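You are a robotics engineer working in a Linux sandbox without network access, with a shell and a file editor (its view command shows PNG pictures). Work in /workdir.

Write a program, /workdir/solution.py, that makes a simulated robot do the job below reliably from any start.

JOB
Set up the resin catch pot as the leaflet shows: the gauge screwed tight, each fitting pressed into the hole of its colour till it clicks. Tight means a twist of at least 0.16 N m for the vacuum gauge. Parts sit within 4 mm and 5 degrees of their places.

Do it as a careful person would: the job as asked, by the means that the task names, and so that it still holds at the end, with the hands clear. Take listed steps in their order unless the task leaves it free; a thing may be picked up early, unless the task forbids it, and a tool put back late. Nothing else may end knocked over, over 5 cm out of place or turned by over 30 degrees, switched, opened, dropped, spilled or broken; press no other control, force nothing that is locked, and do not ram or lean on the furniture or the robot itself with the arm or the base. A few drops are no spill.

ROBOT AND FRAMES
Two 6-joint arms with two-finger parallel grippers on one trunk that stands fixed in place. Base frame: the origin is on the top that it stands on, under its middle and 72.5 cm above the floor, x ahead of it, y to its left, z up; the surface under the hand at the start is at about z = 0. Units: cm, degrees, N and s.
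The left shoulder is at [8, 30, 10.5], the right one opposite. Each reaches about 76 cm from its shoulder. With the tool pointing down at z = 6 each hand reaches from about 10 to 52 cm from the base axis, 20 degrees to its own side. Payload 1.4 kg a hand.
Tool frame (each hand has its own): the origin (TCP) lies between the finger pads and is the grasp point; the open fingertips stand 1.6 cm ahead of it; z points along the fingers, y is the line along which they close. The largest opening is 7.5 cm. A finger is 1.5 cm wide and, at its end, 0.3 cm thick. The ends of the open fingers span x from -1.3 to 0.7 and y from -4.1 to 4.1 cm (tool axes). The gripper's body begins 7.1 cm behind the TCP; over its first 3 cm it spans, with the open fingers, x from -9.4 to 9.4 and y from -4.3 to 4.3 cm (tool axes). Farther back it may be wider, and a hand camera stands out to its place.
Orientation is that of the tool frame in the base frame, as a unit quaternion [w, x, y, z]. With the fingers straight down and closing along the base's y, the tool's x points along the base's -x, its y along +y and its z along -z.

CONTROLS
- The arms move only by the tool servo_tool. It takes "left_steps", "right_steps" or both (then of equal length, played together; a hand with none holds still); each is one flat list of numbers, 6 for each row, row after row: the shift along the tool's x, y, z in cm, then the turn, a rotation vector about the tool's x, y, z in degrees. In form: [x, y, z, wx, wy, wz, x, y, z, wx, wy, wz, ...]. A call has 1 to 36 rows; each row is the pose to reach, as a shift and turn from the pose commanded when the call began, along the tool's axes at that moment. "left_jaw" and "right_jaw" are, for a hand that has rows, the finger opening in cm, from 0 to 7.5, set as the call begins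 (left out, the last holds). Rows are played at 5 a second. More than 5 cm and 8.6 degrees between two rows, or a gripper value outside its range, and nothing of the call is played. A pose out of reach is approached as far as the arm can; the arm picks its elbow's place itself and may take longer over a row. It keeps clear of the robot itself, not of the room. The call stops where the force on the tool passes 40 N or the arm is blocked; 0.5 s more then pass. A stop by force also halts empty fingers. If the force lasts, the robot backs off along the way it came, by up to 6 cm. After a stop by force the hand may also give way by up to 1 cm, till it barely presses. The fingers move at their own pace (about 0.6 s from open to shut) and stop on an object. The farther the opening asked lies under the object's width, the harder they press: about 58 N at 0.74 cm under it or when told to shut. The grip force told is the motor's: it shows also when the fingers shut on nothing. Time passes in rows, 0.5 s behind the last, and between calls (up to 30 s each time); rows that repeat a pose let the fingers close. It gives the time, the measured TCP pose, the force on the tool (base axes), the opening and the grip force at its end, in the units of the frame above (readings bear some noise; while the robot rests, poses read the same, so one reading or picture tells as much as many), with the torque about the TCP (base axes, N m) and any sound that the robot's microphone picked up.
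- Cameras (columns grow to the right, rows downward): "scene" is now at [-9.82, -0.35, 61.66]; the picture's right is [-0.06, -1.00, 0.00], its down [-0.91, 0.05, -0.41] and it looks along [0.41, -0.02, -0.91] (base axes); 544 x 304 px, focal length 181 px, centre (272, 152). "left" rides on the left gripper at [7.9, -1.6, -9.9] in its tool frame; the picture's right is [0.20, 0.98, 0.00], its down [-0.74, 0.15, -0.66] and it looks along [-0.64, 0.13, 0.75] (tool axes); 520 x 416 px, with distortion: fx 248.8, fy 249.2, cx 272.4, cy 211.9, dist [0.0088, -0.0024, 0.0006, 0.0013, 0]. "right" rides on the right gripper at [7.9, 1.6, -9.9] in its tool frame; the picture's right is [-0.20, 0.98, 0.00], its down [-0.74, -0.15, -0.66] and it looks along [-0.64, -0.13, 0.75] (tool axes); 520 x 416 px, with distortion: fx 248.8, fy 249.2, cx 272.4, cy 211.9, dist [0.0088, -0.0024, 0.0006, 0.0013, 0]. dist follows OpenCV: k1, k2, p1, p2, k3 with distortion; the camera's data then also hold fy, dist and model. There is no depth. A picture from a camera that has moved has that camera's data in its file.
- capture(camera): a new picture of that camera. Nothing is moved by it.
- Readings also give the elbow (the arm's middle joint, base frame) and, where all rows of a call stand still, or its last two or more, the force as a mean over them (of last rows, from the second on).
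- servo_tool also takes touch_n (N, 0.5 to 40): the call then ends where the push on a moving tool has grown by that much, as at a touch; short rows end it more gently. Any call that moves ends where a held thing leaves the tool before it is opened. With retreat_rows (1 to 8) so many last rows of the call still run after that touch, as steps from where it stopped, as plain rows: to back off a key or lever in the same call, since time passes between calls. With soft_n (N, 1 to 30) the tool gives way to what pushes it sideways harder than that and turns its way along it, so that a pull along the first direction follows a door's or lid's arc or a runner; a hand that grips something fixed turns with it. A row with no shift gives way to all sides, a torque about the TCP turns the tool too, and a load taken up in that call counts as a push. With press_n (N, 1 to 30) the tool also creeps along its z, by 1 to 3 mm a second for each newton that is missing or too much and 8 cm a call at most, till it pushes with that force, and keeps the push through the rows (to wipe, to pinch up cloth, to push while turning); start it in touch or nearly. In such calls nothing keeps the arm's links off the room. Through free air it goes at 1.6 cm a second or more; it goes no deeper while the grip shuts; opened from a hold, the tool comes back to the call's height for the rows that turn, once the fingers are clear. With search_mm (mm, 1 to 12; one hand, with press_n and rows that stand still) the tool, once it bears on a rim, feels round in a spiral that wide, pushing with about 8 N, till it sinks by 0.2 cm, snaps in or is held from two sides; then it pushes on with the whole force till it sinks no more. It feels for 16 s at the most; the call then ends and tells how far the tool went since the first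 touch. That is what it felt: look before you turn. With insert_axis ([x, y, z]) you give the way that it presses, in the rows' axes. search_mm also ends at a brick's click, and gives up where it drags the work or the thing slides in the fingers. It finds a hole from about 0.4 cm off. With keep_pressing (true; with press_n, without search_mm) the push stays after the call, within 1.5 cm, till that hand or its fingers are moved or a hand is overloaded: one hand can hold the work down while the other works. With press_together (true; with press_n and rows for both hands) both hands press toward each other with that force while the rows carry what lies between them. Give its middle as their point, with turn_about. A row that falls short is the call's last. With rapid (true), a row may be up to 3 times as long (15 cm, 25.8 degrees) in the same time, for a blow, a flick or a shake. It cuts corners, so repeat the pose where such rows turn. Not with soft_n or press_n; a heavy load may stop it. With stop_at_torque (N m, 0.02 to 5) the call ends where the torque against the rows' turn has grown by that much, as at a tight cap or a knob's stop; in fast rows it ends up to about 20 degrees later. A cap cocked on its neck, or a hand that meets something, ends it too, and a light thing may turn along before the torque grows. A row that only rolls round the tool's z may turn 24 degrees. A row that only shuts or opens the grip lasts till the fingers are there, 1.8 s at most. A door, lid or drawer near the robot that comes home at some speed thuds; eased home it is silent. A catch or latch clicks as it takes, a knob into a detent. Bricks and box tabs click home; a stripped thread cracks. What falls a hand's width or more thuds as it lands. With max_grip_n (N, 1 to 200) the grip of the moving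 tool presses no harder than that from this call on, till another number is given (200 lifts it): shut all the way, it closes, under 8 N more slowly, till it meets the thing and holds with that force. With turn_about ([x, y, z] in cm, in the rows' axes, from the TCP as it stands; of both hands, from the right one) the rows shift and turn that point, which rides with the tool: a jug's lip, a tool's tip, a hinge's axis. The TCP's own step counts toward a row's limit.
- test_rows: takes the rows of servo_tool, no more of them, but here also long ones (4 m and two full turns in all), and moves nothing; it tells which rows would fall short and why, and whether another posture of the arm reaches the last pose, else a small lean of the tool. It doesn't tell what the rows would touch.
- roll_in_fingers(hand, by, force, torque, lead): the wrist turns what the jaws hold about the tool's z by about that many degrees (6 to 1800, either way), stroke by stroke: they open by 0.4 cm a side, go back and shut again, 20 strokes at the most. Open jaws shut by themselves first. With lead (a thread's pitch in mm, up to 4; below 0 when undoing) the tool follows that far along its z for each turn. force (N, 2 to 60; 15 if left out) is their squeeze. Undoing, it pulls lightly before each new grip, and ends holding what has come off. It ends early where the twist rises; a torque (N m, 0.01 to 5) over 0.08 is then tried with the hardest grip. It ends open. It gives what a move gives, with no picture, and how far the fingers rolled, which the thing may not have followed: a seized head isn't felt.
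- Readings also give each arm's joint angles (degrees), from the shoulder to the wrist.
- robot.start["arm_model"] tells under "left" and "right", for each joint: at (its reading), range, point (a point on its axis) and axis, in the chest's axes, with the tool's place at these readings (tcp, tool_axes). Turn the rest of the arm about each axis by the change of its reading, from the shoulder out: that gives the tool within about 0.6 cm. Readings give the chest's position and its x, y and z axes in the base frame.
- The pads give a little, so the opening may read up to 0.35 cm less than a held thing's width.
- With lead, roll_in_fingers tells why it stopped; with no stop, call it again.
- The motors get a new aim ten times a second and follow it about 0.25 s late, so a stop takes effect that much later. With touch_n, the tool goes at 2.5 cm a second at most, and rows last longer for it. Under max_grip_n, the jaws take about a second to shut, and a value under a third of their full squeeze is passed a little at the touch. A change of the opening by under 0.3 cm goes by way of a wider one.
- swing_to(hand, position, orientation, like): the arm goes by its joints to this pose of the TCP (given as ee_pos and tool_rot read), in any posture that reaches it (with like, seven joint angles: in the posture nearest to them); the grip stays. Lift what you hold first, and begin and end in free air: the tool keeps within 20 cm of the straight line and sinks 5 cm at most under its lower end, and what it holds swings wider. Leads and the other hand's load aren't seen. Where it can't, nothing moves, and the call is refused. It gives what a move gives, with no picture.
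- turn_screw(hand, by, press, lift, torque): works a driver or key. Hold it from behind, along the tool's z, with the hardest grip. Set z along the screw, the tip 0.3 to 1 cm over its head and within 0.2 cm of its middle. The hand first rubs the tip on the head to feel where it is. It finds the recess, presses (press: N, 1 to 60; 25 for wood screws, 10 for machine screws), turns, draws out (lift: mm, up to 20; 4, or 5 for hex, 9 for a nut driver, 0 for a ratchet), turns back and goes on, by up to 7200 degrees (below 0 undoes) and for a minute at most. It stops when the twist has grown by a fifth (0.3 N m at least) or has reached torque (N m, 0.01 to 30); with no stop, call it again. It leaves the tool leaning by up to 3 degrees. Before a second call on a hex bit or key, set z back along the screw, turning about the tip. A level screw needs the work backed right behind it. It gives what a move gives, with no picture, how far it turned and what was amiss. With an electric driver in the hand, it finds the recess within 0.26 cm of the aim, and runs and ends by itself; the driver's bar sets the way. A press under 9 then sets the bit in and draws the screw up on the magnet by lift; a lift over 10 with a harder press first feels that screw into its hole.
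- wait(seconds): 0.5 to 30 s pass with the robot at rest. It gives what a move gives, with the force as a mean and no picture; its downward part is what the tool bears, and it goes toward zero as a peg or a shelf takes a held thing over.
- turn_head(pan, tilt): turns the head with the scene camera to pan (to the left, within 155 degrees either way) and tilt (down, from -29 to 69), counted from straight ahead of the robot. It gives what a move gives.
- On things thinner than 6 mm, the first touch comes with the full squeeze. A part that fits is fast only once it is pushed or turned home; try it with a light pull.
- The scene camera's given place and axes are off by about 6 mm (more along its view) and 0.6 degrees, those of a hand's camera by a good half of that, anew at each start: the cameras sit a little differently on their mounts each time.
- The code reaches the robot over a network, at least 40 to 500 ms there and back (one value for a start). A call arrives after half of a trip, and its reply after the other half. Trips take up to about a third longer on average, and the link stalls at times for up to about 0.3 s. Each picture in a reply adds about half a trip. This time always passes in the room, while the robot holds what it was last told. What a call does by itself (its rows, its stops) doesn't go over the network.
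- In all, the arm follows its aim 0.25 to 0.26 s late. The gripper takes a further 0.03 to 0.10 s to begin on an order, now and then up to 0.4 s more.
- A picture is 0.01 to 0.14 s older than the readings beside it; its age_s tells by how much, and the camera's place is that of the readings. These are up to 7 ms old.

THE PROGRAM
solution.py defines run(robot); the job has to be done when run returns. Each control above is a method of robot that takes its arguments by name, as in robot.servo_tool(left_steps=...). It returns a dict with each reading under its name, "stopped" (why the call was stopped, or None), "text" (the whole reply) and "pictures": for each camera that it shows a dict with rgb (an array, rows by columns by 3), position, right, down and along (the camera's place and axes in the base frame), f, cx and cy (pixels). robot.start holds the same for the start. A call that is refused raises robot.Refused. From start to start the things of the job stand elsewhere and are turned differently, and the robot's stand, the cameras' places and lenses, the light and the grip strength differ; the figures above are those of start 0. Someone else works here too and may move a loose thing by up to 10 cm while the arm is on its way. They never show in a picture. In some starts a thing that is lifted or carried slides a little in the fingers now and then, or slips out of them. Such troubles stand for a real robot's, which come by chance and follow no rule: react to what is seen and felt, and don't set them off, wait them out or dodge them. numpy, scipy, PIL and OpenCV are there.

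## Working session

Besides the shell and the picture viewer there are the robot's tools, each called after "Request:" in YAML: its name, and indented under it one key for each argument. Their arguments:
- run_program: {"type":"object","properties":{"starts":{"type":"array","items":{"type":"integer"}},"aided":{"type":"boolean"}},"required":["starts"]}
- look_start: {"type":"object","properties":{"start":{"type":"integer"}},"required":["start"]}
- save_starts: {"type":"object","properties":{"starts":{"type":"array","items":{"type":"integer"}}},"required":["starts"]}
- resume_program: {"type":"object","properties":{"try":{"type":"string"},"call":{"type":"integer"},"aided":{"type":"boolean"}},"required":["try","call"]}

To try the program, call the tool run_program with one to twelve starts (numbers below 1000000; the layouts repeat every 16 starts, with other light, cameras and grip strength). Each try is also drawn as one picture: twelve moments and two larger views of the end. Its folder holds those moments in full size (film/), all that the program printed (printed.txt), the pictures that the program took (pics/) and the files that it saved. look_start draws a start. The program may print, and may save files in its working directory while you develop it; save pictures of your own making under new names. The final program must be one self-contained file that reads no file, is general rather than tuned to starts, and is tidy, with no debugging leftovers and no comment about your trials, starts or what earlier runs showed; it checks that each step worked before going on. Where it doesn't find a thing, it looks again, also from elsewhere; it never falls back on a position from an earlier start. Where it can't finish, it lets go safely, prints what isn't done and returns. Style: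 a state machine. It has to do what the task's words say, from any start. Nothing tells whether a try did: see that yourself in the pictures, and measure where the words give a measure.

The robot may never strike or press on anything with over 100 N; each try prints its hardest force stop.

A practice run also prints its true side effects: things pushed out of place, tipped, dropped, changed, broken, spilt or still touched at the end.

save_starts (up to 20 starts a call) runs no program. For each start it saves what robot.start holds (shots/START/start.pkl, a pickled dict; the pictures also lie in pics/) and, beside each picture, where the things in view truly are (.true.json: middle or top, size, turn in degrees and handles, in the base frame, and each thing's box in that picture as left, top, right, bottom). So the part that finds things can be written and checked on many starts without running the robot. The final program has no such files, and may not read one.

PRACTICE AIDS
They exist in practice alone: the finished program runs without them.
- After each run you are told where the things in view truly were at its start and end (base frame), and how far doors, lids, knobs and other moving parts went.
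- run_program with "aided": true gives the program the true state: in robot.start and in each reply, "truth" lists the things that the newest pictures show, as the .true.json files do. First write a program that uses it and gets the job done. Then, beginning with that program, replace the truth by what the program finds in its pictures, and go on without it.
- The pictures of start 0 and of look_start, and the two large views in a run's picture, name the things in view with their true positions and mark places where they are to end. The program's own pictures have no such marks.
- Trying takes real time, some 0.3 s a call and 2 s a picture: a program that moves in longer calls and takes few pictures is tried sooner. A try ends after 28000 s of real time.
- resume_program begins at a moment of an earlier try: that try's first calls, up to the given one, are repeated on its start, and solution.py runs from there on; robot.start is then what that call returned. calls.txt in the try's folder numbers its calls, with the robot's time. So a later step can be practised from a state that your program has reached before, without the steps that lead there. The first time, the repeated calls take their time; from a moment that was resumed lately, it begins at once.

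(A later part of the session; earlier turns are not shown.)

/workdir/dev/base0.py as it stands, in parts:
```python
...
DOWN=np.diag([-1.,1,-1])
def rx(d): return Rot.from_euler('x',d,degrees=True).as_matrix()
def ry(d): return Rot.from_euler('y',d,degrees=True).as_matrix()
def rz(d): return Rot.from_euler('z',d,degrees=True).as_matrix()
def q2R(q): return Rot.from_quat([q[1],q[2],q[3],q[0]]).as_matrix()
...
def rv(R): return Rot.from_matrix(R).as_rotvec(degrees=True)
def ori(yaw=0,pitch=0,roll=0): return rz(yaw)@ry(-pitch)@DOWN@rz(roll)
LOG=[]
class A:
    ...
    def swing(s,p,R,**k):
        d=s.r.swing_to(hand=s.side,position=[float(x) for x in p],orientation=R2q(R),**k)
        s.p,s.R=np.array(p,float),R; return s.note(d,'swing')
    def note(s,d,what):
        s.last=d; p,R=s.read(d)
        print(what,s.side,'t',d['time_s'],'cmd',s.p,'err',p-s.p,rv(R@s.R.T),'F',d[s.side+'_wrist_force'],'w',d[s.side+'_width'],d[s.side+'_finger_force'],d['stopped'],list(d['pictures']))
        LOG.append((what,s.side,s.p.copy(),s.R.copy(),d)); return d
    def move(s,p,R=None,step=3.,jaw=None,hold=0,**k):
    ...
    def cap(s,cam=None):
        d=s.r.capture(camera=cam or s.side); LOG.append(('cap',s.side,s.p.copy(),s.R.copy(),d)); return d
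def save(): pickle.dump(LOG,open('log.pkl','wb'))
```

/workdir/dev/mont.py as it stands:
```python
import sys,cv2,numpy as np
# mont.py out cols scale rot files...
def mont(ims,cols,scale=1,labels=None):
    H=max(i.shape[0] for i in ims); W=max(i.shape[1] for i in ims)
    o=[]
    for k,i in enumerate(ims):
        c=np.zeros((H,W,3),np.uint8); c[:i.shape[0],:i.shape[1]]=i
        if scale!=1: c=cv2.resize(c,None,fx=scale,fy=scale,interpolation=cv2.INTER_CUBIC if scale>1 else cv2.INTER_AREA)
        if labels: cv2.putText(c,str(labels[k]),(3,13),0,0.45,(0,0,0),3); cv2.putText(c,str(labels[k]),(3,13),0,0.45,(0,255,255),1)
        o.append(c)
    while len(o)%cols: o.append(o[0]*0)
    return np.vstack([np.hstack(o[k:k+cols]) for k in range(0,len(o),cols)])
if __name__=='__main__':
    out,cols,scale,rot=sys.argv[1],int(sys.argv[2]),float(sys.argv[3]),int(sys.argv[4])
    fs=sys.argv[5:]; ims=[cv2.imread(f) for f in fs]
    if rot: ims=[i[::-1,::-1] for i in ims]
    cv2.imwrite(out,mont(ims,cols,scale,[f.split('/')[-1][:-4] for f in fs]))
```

```bash
cd /workdir; cat >> dev/base0.py <<'E'
SGN={'left':1,'right':-1}
QLO=np.array([-148,-88,-88,-178,-88,-118.]); QHI=np.array([148,118,85,-2,88,118.])
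def joints(d,side):
    a=d[side+'_joint angles']; s=SGN[side]
    return np.array([-s*a[0],a[1],a[3]-90,a[4]-90,s*(a[5]-90),s*a[6]])
def chain(side,q):
    p=np.array([6.,30*SGN[side],10.5]); P=[p]; R=rz(q[0]); A=[np.array([0,0,1.])]
    p=p+R@[2,0,0]; P.append(p); A.append(R[:,1]); R=R@ry(q[1])
    p=p+R@[0,0,26.4]; P.append(p); A.append(R[:,1]); R=R@ry(q[2])
    p=p+R@[24.5,0,6]; P.append(p); A.append(R[:,1]); R=R@ry(q[3])
    p=p+R@[0,0,-7.4]; P.append(p); A.append(R[:,0]); R=R@rx(q[4])
    P.append(p); A.append(R[:,2]); R=R@rz(q[5])
    return p+R@[-4.4,0,-16.63],R@DOWN,np.array(P),np.array(A)
def fk(side,q): return chain(side,q)[:2]
def ik(side,p,R):
    w=np.array(p)+R@[-4.4,0,-16.63]-[6,30*SGN[side],10.5]
    q1=np.degrees(np.arctan2(w[1],w[0])); M=rz(-q1)@R@DOWN
    th,q5,q6=Rot.from_matrix(M).as_euler('YXZ',degrees=True)
    r=np.hypot(w[0],w[1])-2+7.4*np.sin(np.radians(th)); z=w[2]+7.4*np.cos(np.radians(th))
    a,b=26.4,np.hypot(24.5,6); c=(r*r+z*z-a*a-b*b)/(2*a*b)
    if abs(c)>1: return None
    e=np.arccos(c); q2=np.degrees(np.arctan2(r,z)-np.arctan2(b*np.sin(e),a+b*np.cos(e)))
    q3=np.degrees(e-np.arctan2(24.5,6))
    return np.array([q1,q2,q3,th-q2-q3,q5,q6])
def ok(q,m=2): return q is not None and np.all(q>QLO+m) and np.all(q<QHI-m)
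def az(side,p): return np.degrees(np.arctan2(p[1]-30*SGN[side],p[0]-6))
E
cat dev/base0.py > solution.py; cat >> solution.py <<'E'
def run(robot):
    L=A(robot,'left'); R=A(robot,'right')
    rng=np.random.default_rng(0)
    L.move([36,29,20],ori(0,25)); R.move([36,-29,20],ori(0,25))
    L.swing([30,48,22],ori(35,25)); R.swing([30,-48,22],ori(-35,25))
    robot.turn_head(pan=0,tilt=55); L.cap('scene')
    for a in (L,R):
        s=SGN[a.side]; n=0; home=(a.p,a.R)
        while n<30:
            p=np.array([rng.uniform(12,44),s*rng.uniform(-8,26),rng.uniform(13.5,22)])
            Rr=ori(az(a.side,p),rng.uniform(-5,35))@rx(rng.uniform(-20,20))@rz(rng.uniform(-80,80))
            if not ok(ik(a.side,p,Rr)): continue
            w=rv(a.R.T@Rr)
            if not all(ok(ik(a.side,a.p+(p-a.p)*t,a.R@Rot.from_rotvec(w*t,degrees=True).as_matrix()),0) for t in np.linspace(0,1,10)): continue
            c=p+Rr@[7.9,-1.6*s,-9.9]; v=Rr@[-.3,.06*s,.95]; g=c-v*c[2]/v[2]
            if not(12<g[0]<46 and -18<g[1]<20): continue
            a.move(p,Rr,hold=1,jaw=[7.5,0,0][n%3]); a.cap(); n+=1
            if n%5==0: a.cap('scene')
        a.move([a.p[0],a.p[1],20],ori(az(a.side,a.p),25))
        a.move(*home)
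    save()
E
```

```text
(no output)
```

Request:
run_program:
  starts: [0,16]
  aided: true

```text
start 0: the program ran to its end; ended at 213 s after 142 calls; force stops 0; side effects: none; picture: runs/004_start0/film.png
truly, at the start (base frame, cm): catch pot middle [25.8, 16.4, 4.3], turned -88.0 degrees; liner cup middle [40.8, 11.1, 3.3], turned -144.0 degrees; rim seal middle [19.7, -2.7, 0.7], turned 24.0 degrees; pot lid middle [40.5, -2.1, 1.7], turned -88.0 degrees; vacuum gauge middle [34.7, -28.4, 2.4], turned -71.0 degrees; hose tail middle [47.7, -17.2, 2.3], turned -96.0 degrees; hose tail middle [13.3, -20.9, 2.3], turned -79.0 degrees; bleed valve middle [55.1, -21.6, 1.8], turned 9.0 degrees; fittings block middle [31.8, -17.5, 0.9], turned -90.0 degrees; balsa core block middle [31.8, -44.5, 1.0], turned -93.0 degrees; leaflet middle [59.5, 13.0, 13.3], turned -90.0 degrees; foam core block middle [20.8, -54.0, 1.0], turned -95.0 degrees; plywood hard point middle [9.8, -44.5, 1.0], turned -94.0 degrees; cover nut middle [22.8, 60.0, 1.2], turned -90.0 degrees; light cover middle [36.8, 66.0, 1.0], turned -90.0 degrees; plywood hard point middle [9.8, -54.0, 1.0], turned -86.0 degrees
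truly, at the end (base frame, cm): catch pot middle [25.8, 16.4, 4.3], turned -88.0 degrees; liner cup middle [40.8, 11.1, 3.3], turned -144.0 degrees; rim seal middle [19.7, -2.7, 0.7], turned 24.0 degrees; pot lid middle [40.5, -2.1, 1.7], turned -88.0 degrees; vacuum gauge middle [34.7, -28.4, 2.4], turned -71.0 degrees; hose tail middle [47.7, -17.2, 2.3], turned -96.0 degrees; hose tail middle [13.3, -20.9, 2.3], turned -79.0 degrees; bleed valve middle [55.1, -21.6, 1.8], turned 9.0 degrees; balsa core block middle [31.8, -44.5, 1.0], turned -93.0 degrees; balsa core block middle [31.8, -54.0, 1.0], turned -87.0 degrees; foam core block middle [20.8, -44.5, 1.0], turned -85.0 degrees; foam core block middle [20.8, -54.0, 1.0], turned -95.0 degrees; plywood hard point middle [9.8, -44.5, 1.0], turned -94.0 degrees; light cover middle [36.8, 66.0, 1.0], turned -90.0 degrees; plywood hard point middle [9.8, -54.0, 1.0], turned -86.0 degrees; fittings block middle [31.8, -17.5, 0.9], turned -90.0 degrees
14.68 -2.98 21.38] err [-0.26  0.21 -0.15] [0.67 0.63 1.83] F [-0.9, -3.0, -3.3] w 7.48 0.1 None []
move right t 156.1 cmd [ 12.2  -16.52  19.25] err [ 0.29 -0.    0.35] [-0.26 -1.34  0.71] F [-0.9, 1.4, 1.5] w 0.0 44.1 None []
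move right t 158.4 cmd [ 15.69 -14.75  13.56] err [-0.19 -0.37  0.17] [-0.95 -0.58 -0.58] F [-1.9, -0.9, -0.3] w 0.0 44.7 None []
move right t 161.5 cmd [15.81 -6.52 18.8 ] err [-0.21 -0.1  -0.31] [ 1.05  1.   -1.15] F [0.6, -2.4, -2.7] w 7.48 0.1 None []
move right t 163.9 cmd [28.84 -7.79 15.39] err [ 0.02 -0.53  0.68] [-0.57 -0.63 -1.04] F [0.6, 1.7, 1.8] w 0.0 43.0 None []
move right t 166.4 cmd [22.12 -4.81 17.7 ] err [-0.12  0.09 -0.29] [1.1  0.84 0.58] F [-0.3, -4.0, -2.6] w 0.0 43.0 None []
move right t 169.2 cmd [24.19 -0.28 16.  ] err [-0.36  0.12  0.12] [1.2  0.52 1.51] F [-2.6, -5.2, -1.6] w 7.51 0.2 None []
move right t 171.5 cmd [16.77  5.03 19.77] err [ 0.3  -0.25 -0.46] [-2.23  0.    0.76] F [1.1, 4.0, 2.5] w 0.0 43.3 None []
move right t 174.6 cmd [16.91  0.33 17.35] err [-0.07 -0.12 -0.23] [-1.32 -0.03 -0.89] F [-0.3, 2.7, 1.9] w 0.0 42.7 None []
move right t 178.2 cmd [ 29.97 -12.31  20.8 ] err [-0.27  0.25 -0.14] [ 1.24 -0.25  1.33] F [-3.0, -2.9, -3.7] w 7.51 0.1 None []
move right t 180.6 cmd [ 15.98 -12.95  15.81] err [ 0.08 -0.35 -0.09] [-1.89  0.03  1.07] F [2.8, 2.6, 1.6] w 0.0 44.1 None []
move right t 184.3 cmd [ 17.85 -18.59  15.81] err [-0.31  0.01  0.06] [-0.13  1.47 -1.07] F [1.1, 1.0, 1.7] w 0.0 44.6 None []
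move right t 188.6 cmd [ 19.91 -18.27  19.94] err [ 0.17 -0.21 -0.31] [-1.35  0.17  0.98] F [1.0, 0.0, 0.4] w 7.51 0.2 None []
move right t 193.6 cmd [27.03 -3.08 19.74] err [-0.78 -0.9  -0.49] [-0.48  2.2  -0.78] F [-2.1, -3.5, -3.0] w 0.0 40.7 None []
move right t 198.0 cmd [36.79  1.31 16.01] err [ 0.09 -0.1   0.33] [-0.02 -1.91  1.09] F [-4.8, -2.9, -3.9] w 0.0 41.0 None []
move right t 201.2 cmd [ 24.98 -21.55  17.23] err [0.13 0.56 0.47] [ 1.57 -0.04 -0.18] F [0.2, 2.1, 2.6] w 7.51 0.1 None []
move right t 204.0 cmd [ 17.77 -18.28  13.63] err [ 0.75 -0.09  0.47] [-0.36 -3.13  1.12] F [-0.1, -0.2, 1.9] w 0.0 38.8 None []
move right t 206.6 cmd [ 27.34 -10.67  15.99] err [ 0.31 -0.48 -0.55] [-0.63 -1.35  0.42] F [-3.0, -1.7, -1.2] w 0.0 39.3 None []
move right t 209.8 cmd [ 27.34 -10.67  20.  ] err [-0.45 -0.02 -0.45] [-0.12  3.07 -1.29] F [1.6, 0.6, 1.6] w 0.0 39.2 None []
move right t 213.2 cmd [ 30. -48.  22.] err [-0.3   0.34 -0.05] [0.12 0.47 1.28] F [-2.8, 2.1, -2.5] w 0.0 39.0 None []

start 16: the program ran to its end; ended at 245 s after 142 calls; force stops 0; side effects: none; picture: runs/004_start16/film.png
truly, at the start (base frame, cm): catch pot middle [25.8, 16.4, 4.3], turned -88.0 degrees; liner cup middle [40.8, 11.1, 3.3], turned -144.0 degrees; rim seal middle [19.7, -2.7, 0.7], turned 24.0 degrees; pot lid middle [40.5, -2.1, 1.7], turned -88.0 degrees; vacuum gauge middle [34.7, -28.4, 2.4], turned -71.0 degrees; hose tail middle [47.7, -17.2, 2.3], turned -96.0 degrees; hose tail middle [13.3, -20.9, 2.3], turned -79.0 degrees; bleed valve middle [55.1, -21.6, 1.8], turned 9.0 degrees; fittings block middle [31.8, -17.5, 0.9], turned -90.0 degrees; balsa core block middle [31.8, -44.5, 1.0], turned -93.0 degrees; leaflet middle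 [59.5, 13.0, 13.3], turned -90.0 degrees; foam core block middle [20.8, -54.0, 1.0], turned -95.0 degrees; plywood hard point middle [9.8, -44.5, 1.0], turned -94.0 degrees; cover nut middle [22.8, 60.0, 1.2], turned -90.0 degrees; light cover middle [36.8, 66.0, 1.0], turned -90.0 degrees; plywood hard point middle [9.8, -54.0, 1.0], turned -86.0 degrees
truly, at the end (base frame, cm): catch pot middle [25.8, 16.4, 4.3], turned -88.0 degrees; liner cup middle [40.8, 11.1, 3.3], turned -144.0 degrees; rim seal middle [19.7, -2.7, 0.7], turned 24.0 degrees; pot lid middle [40.5, -2.1, 1.7], turned -88.0 degrees; vacuum gauge middle [34.7, -28.4, 2.4], turned -71.0 degrees; hose tail middle [47.7, -17.2, 2.3], turned -96.0 degrees; hose tail middle [13.3, -20.9, 2.3], turned -79.0 degrees; bleed valve middle [55.1, -21.6, 1.8], turned 9.0 degrees; balsa core block middle [31.8, -44.5, 1.0], turned -93.0 degrees; balsa core block middle [31.8, -54.0, 1.0], turned -87.0 degrees; foam core block middle [20.8, -44.5, 1.0], turned -85.0 degrees; foam core block middle [20.8, -54.0, 1.0], turned -95.0 degrees; plywood hard point middle [9.8, -44.5, 1.0], turned -94.0 degrees; light cover middle [36.8, 66.0, 1.0], turned -90.0 degrees; plywood hard point middle [9.8, -54.0, 1.0], turned -86.0 degrees; fittings block middle [31.8, -17.5, 0.9], turned -90.0 degrees
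.2 cmd [14.68 -2.98 21.38] err [-0.55  0.1  -0.1 ] [0.76 0.54 1.75] F [-1.2, -3.3, -3.1] w 7.5 0.1 None []
move right t 179.1 cmd [ 12.2  -16.52  19.25] err [ 0.39 -0.08  0.27] [-0.56 -1.24  0.69] F [-0.5, 1.3, 2.2] w 0.0 41.1 None []
move right t 181.9 cmd [ 15.69 -14.75  13.56] err [-0.12 -0.41  0.2 ] [-0.86 -0.5  -0.67] F [-2.1, -1.3, -0.2] w 0.0 41.6 None []
move right t 185.6 cmd [15.81 -6.52 18.8 ] err [-0.24 -0.12 -0.24] [ 0.98  0.9  -1.07] F [-0.5, -3.1, -2.1] w 7.5 0.0 None []
move right t 188.5 cmd [28.84 -7.79 15.39] err [-0.07 -0.41  0.93] [-0.73 -0.94 -1.13] F [0.1, -0.1, 2.3] w 0.0 43.3 None []
move right t 191.5 cmd [22.12 -4.81 17.7 ] err [-0.19  0.05 -0.2 ] [1.28 0.71 0.6 ] F [-0.3, -4.2, -2.4] w 0.0 43.0 None []
move right t 194.8 cmd [24.19 -0.28 16.  ] err [-0.35  0.07  0.08] [0.93 0.51 1.56] F [-2.1, -4.3, -3.3] w 7.47 0.0 None []
move right t 197.3 cmd [16.77  5.03 19.77] err [ 0.21 -0.11 -0.57] [-2.15  0.23  0.5 ] F [1.2, 4.7, 2.0] w 0.0 27.4 None []
move right t 201.1 cmd [16.91  0.33 17.35] err [-0.03  0.04 -0.22] [-1.68 -0.28 -1.09] F [0.4, 3.4, 2.0] w 0.0 27.3 None []
move right t 205.1 cmd [ 29.97 -12.31  20.8 ] err [-0.21  0.3  -0.08] [ 0.86 -0.13  1.26] F [-3.3, -2.7, -3.4] w 7.47 0.0 None []
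move right t 208.0 cmd [ 15.98 -12.95  15.81] err [ 0.21 -0.26 -0.13] [-1.85 -0.21  1.15] F [2.5, 0.8, 1.5] w 0.0 44.5 None []
move right t 212.3 cmd [ 17.85 -18.59  15.81] err [-0.3  -0.01  0.05] [-0.22  1.53 -1.  ] F [0.4, 1.6, 3.1] w 0.0 44.3 None []
move right t 216.9 cmd [ 19.91 -18.27  19.94] err [ 0.15 -0.23 -0.29] [-1.45 -0.06  0.91] F [1.4, 0.4, 0.1] w 7.5 0.2 None []
move right t 222.8 cmd [27.03 -3.08 19.74] err [-0.69 -0.85 -0.5 ] [-0.45  2.04 -0.81] F [-0.8, -3.3, -2.8] w 0.0 42.7 None []
move right t 227.6 cmd [36.79  1.31 16.01] err [ 0.19 -0.14  0.39] [-0.12 -1.9   0.97] F [-5.3, -4.2, -3.4] w 0.0 42.1 None []
move right t 231.2 cmd [ 24.98 -21.55  17.23] err [0.12 0.83 0.7 ] [ 1.84 -0.45 -0.22] F [0.5, 1.3, 1.6] w 7.5 0.1 None []
move right t 234.5 cmd [ 17.77 -18.28  13.63] err [0.72 0.02 0.45] [-0.47 -3.    1.02] F [0.3, 1.1, 1.8] w 0.0 44.5 None []
move right t 237.3 cmd [ 27.34 -10.67  15.99] err [ 0.25 -0.52 -0.43] [-0.66 -1.87  0.08] F [-2.9, -1.8, -1.7] w 0.0 44.1 None []
move right t 241.2 cmd [ 27.34 -10.67  20.  ] err [-0.43  0.07 -0.43] [ 0.13  3.04 -1.25] F [2.6, 1.1, 2.6] w 0.0 44.2 None []
move right t 244.8 cmd [ 30. -48.  22.] err [-0.47  0.35 -0.28] [0.07 0.6  1.15] F [-1.4, 2.2, -3.0] w 0.0 44.3 None []
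```

```bash
cd /workdir; ls runs
```

```text
002_start1
003_start0
004_start0
004_start16
```

```bash
cd /workdir; python3 dev/mont.py tmp/a.png 4 0.9 1 $(ls runs/004_start0/pics/*left.png | tail -12)
```

```text
(no output)
```

View /workdir/tmp/a.png

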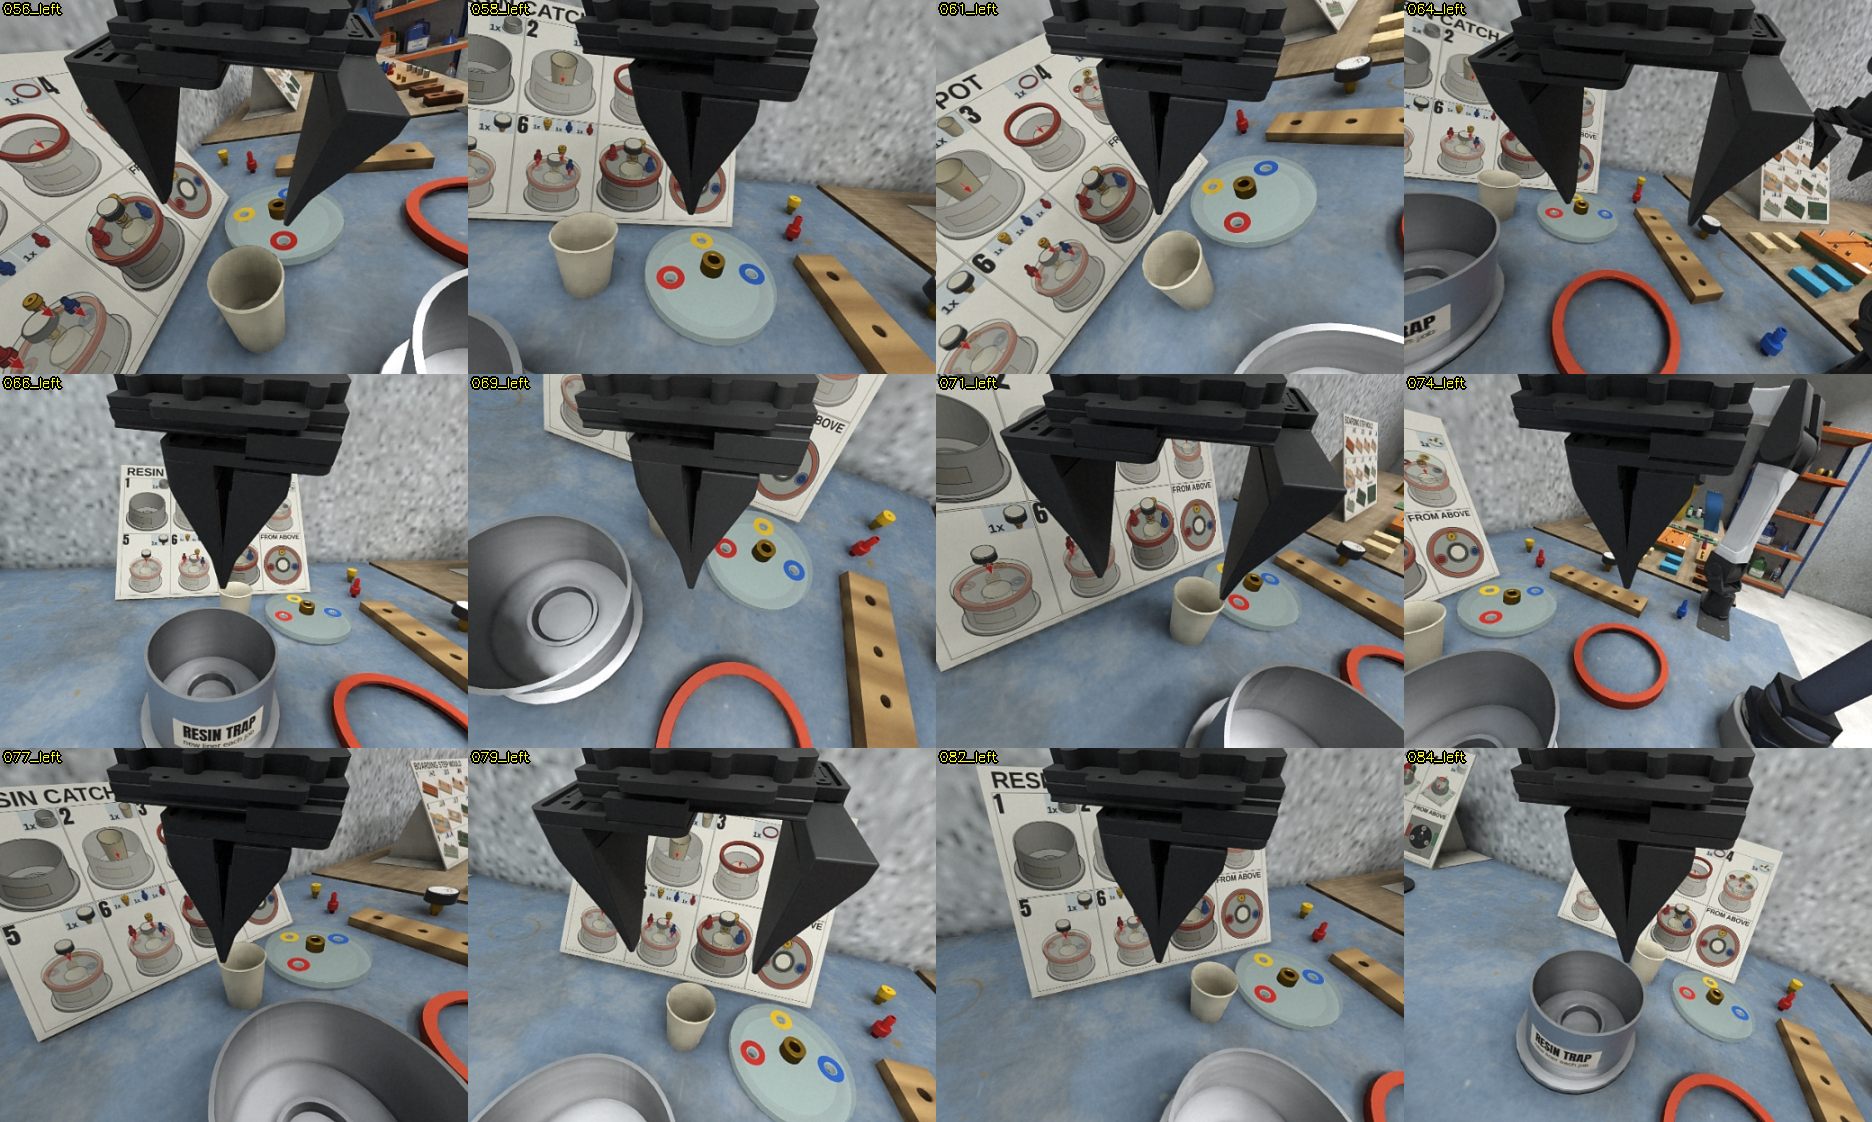

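```bash
cd /workdir; cat > dev/sfm.py <<'E'
import sys,pickle,time,itertools
from base0 import *
import scipy.sparse as sp, scipy.sparse.linalg as sl
from scipy.sparse.csgraph import connected_components
def K(p): return np.array([[p['f'],0,p['cx']],[0,p.get('fy',p['f']),p['cy']],[0,0,1.]])
def load(run):
    V=[];last=None;prev=None
    for what,side,p,R,d in pickle.load(open(run+'/log.pkl','rb')):
        if what!='cap': prev=last; last=d; continue
        for c,pic in d['pictures'].items():
            Rc=Rot.from_matrix(np.c_[pic['right'],pic['down'],pic['along']]).as_matrix()
            V.append(dict(cam=c,pic=pic,R=Rc,t=np.array(pic['position']),d=last,prev=prev,cmd=(p,R)))
    return V
def feats(v):
    g=cv2.cvtColor(v['pic']['rgb'],cv2.COLOR_RGB2GRAY)
    m=cv2.dilate(cv2.morphologyEx((g<60).astype(np.uint8),cv2.MORPH_OPEN,np.ones((7,7))),np.ones((13,13)))==0
    k,de=cv2.SIFT_create(2000,contrastThreshold=0.008,enable_precise_upscale=True).detectAndCompute(g,m.astype(np.uint8))
    uv=np.array([x.pt for x in k])
    v['uv']=uv; v['n']=cv2.undistortPoints(uv[:,None]+OFF,K(v['pic']),np.array(v['pic'].get('dist',np.zeros(5))))[:,0]
    v['de']=np.sqrt(de/de.sum(1,keepdims=True)); v['sz']=np.array([x.size for x in k])
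OFF=0.5
def match(a,b):
    S=a['de']@b['de'].T; j=S.argmax(1); i=np.arange(len(j)); best=S[i,j]; mut=S.argmax(0)[j]==i
    S[i,j]=0; sec=S.max(1)
    g=mut&(np.sqrt(np.maximum(2-2*best,0))<0.75*np.sqrt(2-2*sec)); i,j=i[g],j[g]
    g=np.linalg.norm(a['uv'][i]-b['uv'][j],axis=1)>3; i,j=i[g],j[g]
    if len(i)<20: return None
    E,m=cv2.findEssentialMat(a['n'][i],b['n'][j],np.eye(3),cv2.USAC_MAGSAC,0.999,1/250)
    if m is None or m.sum()<20: return None
    m=m[:,0]>0; return i[m],j[m]
def skew(v):
    z=np.zeros(len(v)); return np.stack([z,-v[:,2],v[:,1],v[:,2],z,-v[:,0],-v[:,1],v[:,0],z],1).reshape(-1,3,3)
def ba(Rs,ts,X,ci,pi,n,R0,t0,its,hub,wp=0.01):
    nc,npt=len(Rs),len(X); lam=1e-4
    for it in range(its):
        D=X[pi]-ts[ci]; Rt=Rs[ci].transpose(0,2,1); Y=np.einsum('nij,nj->ni',Rt,D); z=np.maximum(Y[:,2],1)
        r=(Y[:,:2]/z[:,None]-n)*250; e=np.linalg.norm(r,axis=1); w=1/np.sqrt(1+(e/hub)**2)
        P=np.zeros((len(z),2,3)); P[:,0,0]=P[:,1,1]=1/z; P[:,:,2]=-Y[:,:2]/z[:,None]**2; P*=250*w[:,None,None]
        Jx=P@Rt; Jc=np.concatenate([-Jx,Jx@skew(D)],2); rw=(r*w[:,None]).ravel()
        rows=np.arange(2*len(z)).reshape(-1,2,1)
        A=sp.csr_matrix((Jc.ravel(),(np.repeat(rows,6,2).ravel(),np.broadcast_to((ci*6)[:,None,None]+np.arange(6),Jc.shape).ravel())),shape=(2*len(z),6*nc))
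        B=sp.csr_matrix((Jx.ravel(),(np.repeat(rows,3,2).ravel(),np.broadcast_to((pi*3)[:,None,None]+np.arange(3),Jx.shape).ravel())),shape=(2*len(z),3*npt))
        Vb=np.zeros((npt,3,3)); np.add.at(Vb,pi,Jx.transpose(0,2,1)@Jx); Vb+=np.eye(3)*1e-3
        Vi=sp.bsr_matrix((np.linalg.inv(Vb),np.arange(npt),np.arange(npt+1))).tocsr()
        W=A.T@B; H=(A.T@A-W@Vi@W.T).toarray(); gb=B.T@rw; g=A.T@rw-W@(Vi@gb)
        pw=np.tile([wp]*3+[wp*400]*3,nc); pr=np.c_[ts-t0,Rot.from_matrix(Rs@R0.transpose(0,2,1)).as_rotvec()].ravel()
        dc=-np.linalg.solve(H+np.diag(pw),g+pw*pr); dx=-(Vi@(gb+W.T@dc)).reshape(-1,3); dc=dc.reshape(-1,6)
        ts=ts+dc[:,:3]; Rs=Rot.from_rotvec(dc[:,3:]).as_matrix()@Rs; X=X+dx/np.maximum(1,np.linalg.norm(dx,axis=1)/8)[:,None]
    return Rs,ts,X,e
if __name__=='__main__':
    run=sys.argv[1]; V=load(run); sc=[v for v in V if v['cam']=='scene'][:1]; V=sc+[v for v in V if v['cam']!='scene']
    t=time.time()
    for v in V: feats(v)
    print('feat',time.time()-t,np.mean([len(v['n']) for v in V]))
    off=np.r_[0,np.cumsum([len(v['n']) for v in V])]; I=[];J=[]
    for a,b in itertools.combinations(range(len(V)),2):
        m=match(V[a],V[b])
        if m: I.append(m[0]+off[a]); J.append(m[1]+off[b])
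    I=np.concatenate(I);J=np.concatenate(J); print('match',time.time()-t,len(I))
    _,lab=connected_components(sp.coo_matrix((np.ones(len(I)),(I,J)),shape=(off[-1],)*2),directed=False)
    ci=np.repeat(np.arange(len(V)),np.diff(off)); n=np.vstack([v['n'] for v in V])
    g=np.bincount(lab)[lab]>=3; ci,n=ci[g],n[g]; _,pi=np.unique(lab[g],return_inverse=True)
    R0=np.array([v['R'] for v in V]); t0=np.array([v['t'] for v in V])
    def tri(Rs,ts):
        d=np.einsum('nij,nj->ni',Rs[ci],np.c_[n,np.ones(len(n))]); d/=np.linalg.norm(d,axis=1)[:,None]
        M=np.eye(3)-0.997*d[:,:,None]*d[:,None]; A=np.zeros((pi.max()+1,3,3)); b=np.zeros((pi.max()+1,3)); np.add.at(A,pi,M); np.add.at(b,pi,np.einsum('nij,nj->ni',M,ts[ci]+40*d))
        return np.linalg.solve(A,b[...,None])[...,0]
    Rs,ts=R0,t0
    for hub in (10,3,1):
        Rs,ts,X,e=ba(Rs,ts,tri(Rs,ts),ci,pi,n,R0,t0,12,hub,hub); print(len(X),len(e),np.percentile(e,[50,75,90]))
    Rs,ts,X,e=ba(Rs,ts,X,ci,pi,n,R0,t0,15,.4,.3); print(np.percentile(e,[50,75,90]),np.bincount(ci[e<1]))
    for v,R,t,k in zip(V,Rs,ts,np.bincount(ci[e<1],minlength=len(V))): v['Rs']=R; v['ts']=t; v['cnt']=k; del v['de']
    good=np.bincount(pi[e<.6],minlength=len(X))>=4
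    pickle.dump((V,X[good]),open(run+'/sfm.pkl','wb'))
E
cd dev; python3 sfm.py ../runs/004_start0; python3 sfm.py ../runs/004_start16
```

```text
feat 3.5129613876342773 1489.7377049180327
match 23.621236324310303 52799
3772 24074 [0.43 0.92 3.07]
3772 24074 [0.36 0.75 2.49]
3772 24074 [0.32 0.68 2.68]
[0.27 0.69 2.61] [287 196 124 424 364 324 495 207 355 672 233 137 285 372 155 344  99 204 299 139 618 240 400 627  97 141 404 285 335 396 429 327 393 182 313 284 332 249 104 384 319 271 338 395 375 179 275 445 419
 275 376 405 370 203 428 444 447 343 392 337 287]
feat 3.366370439529419 1404.5245901639344
match 22.562485218048096 61050
4642 28734 [0.35 0.77 2.62]
4642 28734 [0.3  0.65 1.92]
4642 28734 [0.28 0.58 2.02]
[0.23 0.57 2.02] [364 191 146 397 371 346 545 271 370 679 258 183 306 398 198 420 113 209 324 144 529 272 454 661 202 175 446 297 384 418 427 554 438 228 353 437 569 460 295 444 367 379 442 478 450 225 437 527 583
 376 497 641 544 388 451 581 568 440 493 484 490]
```

```bash
cd /workdir; cat > dev/fit0.py <<'E'
import sys,pickle
from base0 import *
from scipy.optimize import least_squares
def expm(w): return Rot.from_rotvec(w,degrees=True).as_matrix()
def grav(side,q,m=(1.5,1.0,0.47,0.4,0.9)):
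    p,R,P,A=chain(side,q)
    com=[(P[1]+P[2])/2,(P[2]+P[3])/2,(P[3]+P[4])/2,P[4],P[4]+R[:,2]*7]; first=[1,2,3,4,5]
    return np.array([sum(np.cross(c-P[j],[0,0,-mm*.0981])@A[j] for c,mm,f in zip(com,m,first) if f>=j) for j in range(6)])
if __name__=='__main__':
  for run in sys.argv[1:]:
    V,X=pickle.load(open(run+'/sfm.pkl','rb'))
    H=[v for v in V if v['cam']!='scene']
    for v in H:
        s=v['cam']; v['q']=joints(v['d'],s); p=np.array(v['d'][s+'_ee_pos']); R=q2R(v['d'][s+'_tool_rot'])
        v['mt']=R.T@(v['t']-p); v['mR']=R.T@v['R']; v['g']=grav(s,v['q']); v['qc']=ik(s,*v['cmd']); v['dq']=v['q']-joints(v['prev'],s)
        v['fkerr']=np.r_[fk(s,v['q'])[0]-p,rv(fk(s,v['q'])[1]@R.T)]
    M={}
    for s in SGN:
        h=[v for v in H if v['cam']==s]; M[s]=np.median([v['mt'] for v in h],0),Rot.from_matrix([v['mR'] for v in h]).mean().as_matrix()
        print(s,M[s][0],np.std([v['mt'] for v in h],0),M[s][1].T.ravel().round(4).tolist(),'fkerr',np.std([v['fkerr'] for v in h],0))
    T=X[(abs(X[:,2])<4)&(X[:,0]<50)&(abs(X[:,1])<35)]
    pl=least_squares(lambda a:T[:,2]-a[0]*T[:,0]-a[1]*T[:,1]-a[2],[0,0,0],loss='cauchy',f_scale=.1); T=T[abs(pl.fun)<.15][::5]; print('plane',pl.x,len(T))
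    def res(x,mode,raw=False):
        S=expm(x[3:6]); sc=1+x[6]/100; out=[]
        for v in H:
            s=v['cam']; a=x[7:31] if s=='left' else x[31:55]
            q=v['q']+a[:6]
            if mode>0: q=q+a[12:18]*v['g']
            if mode>1: q=q+a[18:24]*np.sign(v['dq'])
            p,R=fk(s,q); t=p+R@(M[s][0]+a[6:9]); Rc=R@expm(a[9:12])@M[s][1]
            out.append(np.r_[sc*S@v['ts']+x[:3]-t,rv(S@v['Rs']@Rc.T)])
        if raw: return np.array(out)
        return np.r_[(np.array(out)*[10,10,10,3,3,3]).ravel(),x*.05,(sc*T@S.T+x[:3])[:,2]*10]
    for mode in range(3):
        r=least_squares(res,np.zeros(55),args=(mode,),max_nfev=8); x=r.x
        print('mode',mode,'rms',res(x,mode,True).std(0),'sim',x[:7])
        for a in (x[7:31],x[31:]): print('   off',a[:6],'mount',a[6:12],'g',a[12:18],'b',a[18:24])
E
cd dev; python3 fit0.py ../runs/004_start0 ../runs/004_start16
```

```text
left [ 7.99 -1.66 -9.92] [0.04 0.06 0.03] [0.2034, 0.9791, 0.0003, -0.7386, 0.1537, -0.6564, -0.6427, 0.1333, 0.7544] fkerr [0.02 0.02 0.02 0.08 0.07 0.06]
right [  7.9    1.61 -10.  ] [0.05 0.07 0.03] [-0.2035, 0.9791, 0.0003, -0.7393, -0.1535, -0.6556, -0.6419, -0.1336, 0.7551] fkerr [0.02 0.02 0.02 0.06 0.06 0.05]
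plane [-0.02  0.    0.86] 23
mode 0 rms [0.09 0.07 0.09 0.22 0.16 0.27] sim [ 0.49 -0.06 -0.7  -0.13 -0.89  0.19  1.33]
   off [-0.59  0.87 -0.59  0.02  0.67 -1.43] mount [ 0.3   0.36 -0.31  0.28 -0.26  1.34] g [ 0.  0. -0. -0. -0.  0.] b [-0. -0.  0.  0. -0.  0.]
   off [-0.03  0.84 -1.32  1.49 -0.51  2.03] mount [ 0.12 -0.15  0.65  0.35  0.37 -2.  ] g [0. 0. 0. 0. 0. 0.] b [0. 0. 0. 0. 0. 0.]
mode 1 rms [0.09 0.07 0.08 0.19 0.16 0.27] sim [ 0.52 -0.08 -0.71 -0.14 -0.91  0.15  1.31]
   off [-0.63  1.07 -3.29  0.01  0.69 -1.43] mount [ 0.3   0.37 -0.24  0.3  -0.21  1.34] g [ 0.   -0.02  0.41  0.16 -0.61  0.  ] b [-0.  0. -0.  0.  0. -0.]
   off [-0.08  0.74 -2.43  1.53 -0.51  2.05] mount [ 0.12 -0.16  0.7   0.37  0.4  -2.01] g [0.   0.01 0.17 0.1  0.58 0.  ] b [0. 0. 0. 0. 0. 0.]
mode 2 rms [0.06 0.05 0.08 0.19 0.17 0.15] sim [ 0.58 -0.05 -0.73 -0.13 -0.95  0.11  1.33]
   off [-0.54  0.94 -2.   -0.08  0.68 -1.5 ] mount [ 0.3   0.38 -0.31  0.31 -0.22  1.41] g [-0.    0.01  0.21  0.08 -0.63  0.  ] b [-0.17 -0.06  0.13  0.02 -0.03  0.15]
   off [-0.18  0.68 -2.45  1.38 -0.56  2.06] mount [ 0.08 -0.15  0.67  0.32  0.36 -2.03] g [ 0.    0.02  0.19  0.25  0.32 -0.  ] b [-0.19 -0.03  0.07  0.09 -0.07  0.13]
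left [ 7.98 -1.62 -9.92] [0.04 0.07 0.03] [0.2045, 0.9789, -0.0021, -0.738, 0.1528, -0.6573, -0.643, 0.1359, 0.7537] fkerr [0.02 0.02 0.02 0.07 0.05 0.05]
right [ 7.67  1.56 -9.7 ] [0.03 0.05 0.04] [-0.2012, 0.9795, -0.0001, -0.7384, -0.1517, -0.657, -0.6436, -0.1322, 0.7538] fkerr [0.02 0.02 0.02 0.07 0.06 0.07]
plane [-0.02  0.01  0.62] 98
mode 0 rms [0.1  0.08 0.12 0.31 0.19 0.28] sim [ 0.08 -0.49 -0.55 -0.63 -0.76 -0.31  2.9 ]
   off [-0.64  0.67 -0.47 -0.05  0.81 -1.56] mount [-0.03  0.69 -0.02  0.15  0.71  1.41] g [-0. -0.  0. -0.  0.  0.] b [ 0. -0.  0.  0. -0. -0.]
   off [ 0.03  0.75 -1.3   1.37 -0.63  1.97] mount [ 0.8  -0.11 -0.78 -0.03  0.29 -1.92] g [0. 0. 0. 0. 0. 0.] b [0. 0. 0. 0. 0. 0.]
mode 1 rms [0.11 0.07 0.11 0.28 0.2  0.29] sim [ 0.12 -0.52 -0.56 -0.63 -0.78 -0.37  2.85]
   off [-0.71  1.07 -3.31 -0.07  0.84 -1.55] mount [-0.02  0.71  0.05  0.17  0.75  1.4 ] g [-0.   -0.05  0.43  0.16 -0.82  0.  ] b [ 0.  0.  0.  0. -0.  0.]
   off [-0.05  0.61 -2.6   1.34 -0.62  1.98] mount [ 0.8  -0.12 -0.75 -0.01  0.33 -1.93] g [0.   0.01 0.22 0.13 0.29 0.  ] b [0. 0. 0. 0. 0. 0.]
mode 2 rms [0.08 0.05 0.1  0.28 0.2  0.17] sim [ 0.17 -0.49 -0.57 -0.62 -0.79 -0.42  2.9 ]
   off [-0.6   0.94 -1.97 -0.16  0.82 -1.63] mount [-0.02  0.71 -0.02  0.21  0.74  1.48] g [ 0.   -0.01  0.21  0.1  -0.81 -0.  ] b [-0.18 -0.05  0.17  0.07 -0.02  0.17]
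   off [-0.17  0.53 -2.51  1.18 -0.65  2.  ] mount [ 0.76 -0.12 -0.8  -0.06  0.27 -1.95] g [ 0.    0.03  0.22  0.27  0.12 -0.  ] b [-0.19 -0.05  0.09  0.08 -0.07  0.13]
```

```bash
cd /workdir; cat dev/base0.py > solution.py; cat >> solution.py <<'E'
import builtins
def print(*a): builtins.print(*a,file=open('log.txt','a'))
def run(robot):
    L=A(robot,'left'); R=A(robot,'right')
    rng=np.random.default_rng(0)
    L.move([36,29,20],ori(0,25)); R.move([36,-29,20],ori(0,25))
    L.swing([30,48,22],ori(35,25)); R.swing([30,-48,22],ori(-35,25))
    robot.turn_head(pan=0,tilt=55); L.cap('scene')
    for a in (L,R):
        s=SGN[a.side]; n=0; home=(a.p,a.R)
        while n<12:
            p=np.array([rng.uniform(12,44),s*rng.uniform(-8,26),rng.uniform(13.5,22)])
            Rr=ori(az(a.side,p),rng.uniform(-5,35))@rx(rng.uniform(-20,20))@rz(rng.uniform(-80,80))
            if not ok(ik(a.side,p,Rr)): continue
            w=rv(a.R.T@Rr)
            if not all(ok(ik(a.side,a.p+(p-a.p)*t,a.R@Rot.from_rotvec(w*t,degrees=True).as_matrix()),0) for t in np.linspace(0,1,10)): continue
            c=p+Rr@[7.9,-1.6*s,-9.9]; v=Rr@[-.3,.06*s,.95]; g=c-v*c[2]/v[2]
            if not(12<g[0]<46 and -18<g[1]<20): continue
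            a.move(p,Rr,hold=1,jaw=[7.5,0,2.0][n%3]); a.cap(); n+=1
        a.move([a.p[0],a.p[1],20],ori(az(a.side,a.p),25))
        a.move(*home)
    save(); LOG.clear()
    q0=ik('left',[32,16,17],ori(-28,20)); L.swing(*fk('left',q0))
    for d in list(np.arange(0,4.1,.4))+list(np.arange(3.6,-4.1,-.4))+list(np.arange(-3.8,1.1,.2)):
        L.move(*fk('left',q0+d*np.array([.6,.6,.6,1,1,1])),hold=2)
    for i in range(3): L.note(robot.wait(seconds=3),'wait')
    pickle.dump(LOG,open('steps.pkl','wb'))
E
```

```text
(no output)
```

Request:
run_program:
  starts: [9,1002,5007]
  aided: true

```text
start 9: the program ran to its end; ended at 168 s after 118 calls; force stops 0; side effects: none; picture: runs/005_start9/film.png
truly, at the start (base frame, cm): catch pot middle [32.8, 17.3, 4.3], turned -127.0 degrees; liner cup middle [24.1, 34.8, 3.3], turned -157.0 degrees; rim seal middle [22.3, -3.5, 0.7], turned -95.0 degrees; pot lid middle [41.3, -3.0, 1.7], turned -90.0 degrees; vacuum gauge middle [50.8, -13.7, 1.7], turned -31.0 degrees; hose tail middle [9.5, -11.4, 2.3], turned -19.0 degrees; hose tail middle [38.3, -29.4, 2.3], turned -135.0 degrees; bleed valve middle [16.4, 11.2, 1.8], turned 124.0 degrees; fittings block middle [34.6, -18.5, 0.9], turned -93.0 degrees; balsa core block middle [31.8, -44.5, 1.0], turned -93.0 degrees; leaflet middle [59.8, 15.0, 13.3], turned -91.0 degrees; foam core block middle [20.8, -54.0, 1.0], turned -95.0 degrees; plywood hard point middle [9.8, -44.5, 1.0], turned -94.0 degrees; cover nut middle [22.8, 60.0, 1.2], turned -90.0 degrees; light cover middle [36.8, 66.0, 1.0], turned -90.0 degrees; plywood hard point middle [9.8, -54.0, 1.0], turned -86.0 degrees
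truly, at the end (base frame, cm): catch pot middle [32.8, 17.3, 4.3], turned -127.0 degrees; liner cup middle [24.1, 34.8, 3.3], turned -157.0 degrees; rim seal middle [22.3, -3.5, 0.7], turned -95.0 degrees; pot lid middle [41.3, -3.0, 1.7], turned -90.0 degrees; vacuum gauge middle [50.8, -13.7, 1.7], turned -31.0 degrees; hose tail middle [9.5, -11.4, 2.3], turned -19.0 degrees; hose tail middle [38.3, -29.4, 2.3], turned -135.0 degrees; bleed valve middle [16.4, 11.2, 1.8], turned 124.0 degrees; balsa core block middle [31.8, -44.5, 1.0], turned -93.0 degrees; balsa core block middle [31.8, -54.0, 1.0], turned -87.0 degrees; foam core block middle [20.8, -44.5, 1.0], turned -85.0 degrees; foam core block middle [20.8, -54.0, 1.0], turned -95.0 degrees; leaflet middle [59.8, 15.0, 13.3], turned -91.0 degrees; plywood hard point middle [9.8, -44.5, 1.0], turned -94.0 degrees; plywood hard point middle [9.8, -54.0, 1.0], turned -86.0 degrees; fittings block middle [34.6, -18.5, 0.9], turned -93.0 degrees

start 1002: the program ran to its end; ended at 172 s after 118 calls; force stops 0; side effects: none; picture: runs/005_start1002/film.png
truly, at the start (base frame, cm): catch pot middle [30.7, 13.2, 4.3], turned -125.0 degrees; liner cup middle [47.0, 19.5, 3.3], turned -14.0 degrees; rim seal middle [28.0, -6.8, 0.7], turned -90.0 degrees; pot lid middle [46.3, -8.0, 1.7], turned -90.0 degrees; vacuum gauge middle [61.3, -22.6, 2.4], turned 84.0 degrees; hose tail middle [25.8, -30.3, 2.3], turned -42.0 degrees; hose tail middle [13.9, -7.6, 2.3], turned -142.0 degrees; bleed valve middle [25.2, -20.2, 1.8], turned 23.0 degrees; fittings block middle [41.7, -27.4, 0.9], turned -68.0 degrees; balsa core block middle [36.8, -49.5, 1.0], turned -93.0 degrees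; cover nut middle [27.8, 55.0, 1.2], turned -90.0 degrees; leaflet middle [64.5, 8.0, 13.3], turned -90.0 degrees; balsa core block middle [36.8, -59.0, 1.0], turned -87.0 degrees; light cover middle [41.8, 61.0, 1.0], turned -90.0 degrees; plywood hard point middle [14.8, -49.5, 1.0], turned -94.0 degrees; cover nut middle [29.8, 61.0, 1.2], turned -90.0 degrees
truly, at the end (base frame, cm): catch pot middle [30.7, 13.2, 4.3], turned -125.0 degrees; liner cup middle [47.0, 19.5, 3.3], turned -14.0 degrees; rim seal middle [28.0, -6.8, 0.7], turned -90.0 degrees; pot lid middle [46.3, -8.0, 1.7], turned -90.0 degrees; vacuum gauge middle [61.3, -22.6, 2.4], turned 84.0 degrees; hose tail middle [25.8, -30.3, 2.3], turned -42.0 degrees; hose tail middle [13.9, -7.6, 2.3], turned -142.0 degrees; bleed valve middle [25.2, -20.2, 1.8], turned 23.0 degrees; foam core block middle [25.8, -49.5, 1.0], turned -85.0 degrees; balsa core block middle [36.8, -49.5, 1.0], turned -93.0 degrees; foam core block middle [25.8, -59.0, 1.0], turned -95.0 degrees; balsa core block middle [36.8, -59.0, 1.0], turned -87.0 degrees; plywood hard point middle [14.8, -59.0, 1.0], turned -86.0 degrees; fittings block middle [41.7, -27.4, 0.9], turned -68.0 degrees; leaflet middle [64.5, 8.0, 13.3], turned -90.0 degrees

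start 5007: the program ran to its end; ended at 168 s after 118 calls; force stops 0; side effects: none; picture: runs/005_start5007/film.png
truly, at the start (base frame, cm): catch pot middle [26.8, 26.6, 4.3], turned -30.0 degrees; liner cup middle [26.5, 10.7, 3.3], turned -99.0 degrees; rim seal middle [29.8, -18.0, 0.7], turned -90.0 degrees; pot lid middle [46.2, -19.6, 1.7], turned -90.0 degrees; vacuum gauge middle [23.3, -36.1, 2.4], turned -165.0 degrees; hose tail middle [58.6, -38.7, 2.3], turned -93.0 degrees; hose tail middle [23.8, -6.7, 2.3], turned -95.0 degrees; bleed valve middle [39.8, -45.9, 1.8], turned 20.0 degrees; fittings block middle [35.2, -33.1, 0.9], turned -90.0 degrees; cover nut middle [27.8, 45.0, 1.2], turned -90.0 degrees; light cover middle [41.8, 51.0, 1.0], turned -90.0 degrees; cover nut middle [27.8, 57.0, 1.2], turned -90.0 degrees; foam core block middle [25.8, -59.5, 1.0], turned -85.0 degrees; leaflet middle [64.5, -2.0, 13.3], turned -90.0 degrees; plywood hard point middle [14.8, -59.5, 1.0], turned -94.0 degrees; balsa core block middle [36.8, -69.0, 1.0], turned -87.0 degrees
truly, at the end (base frame, cm): catch pot middle [26.8, 26.6, 4.3], turned -30.0 degrees; liner cup middle [26.5, 10.7, 3.3], turned -99.0 degrees; rim seal middle [29.8, -18.0, 0.7], turned -90.0 degrees; pot lid middle [46.2, -19.6, 1.7], turned -90.0 degrees; vacuum gauge middle [23.3, -36.1, 2.4], turned -165.0 degrees; hose tail middle [58.6, -38.7, 2.3], turned -93.0 degrees; hose tail middle [23.8, -6.7, 2.3], turned -95.0 degrees; bleed valve middle [39.8, -45.9, 1.8], turned 20.0 degrees; foam core block middle [25.8, -59.5, 1.0], turned -85.0 degrees; balsa core block middle [36.8, -59.5, 1.0], turned -93.0 degrees; fittings block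 middle [35.2, -33.1, 0.9], turned -90.0 degrees; plywood hard point middle [14.8, -59.5, 1.0], turned -94.0 degrees; foam core block middle [25.8, -69.0, 1.0], turned -95.0 degrees; balsa core block middle [36.8, -69.0, 1.0], turned -87.0 degrees; cover nut middle [27.8, 45.0, 1.2], turned -90.0 degrees; plywood hard point middle [14.8, -69.0, 1.0], turned -86.0 degrees
```

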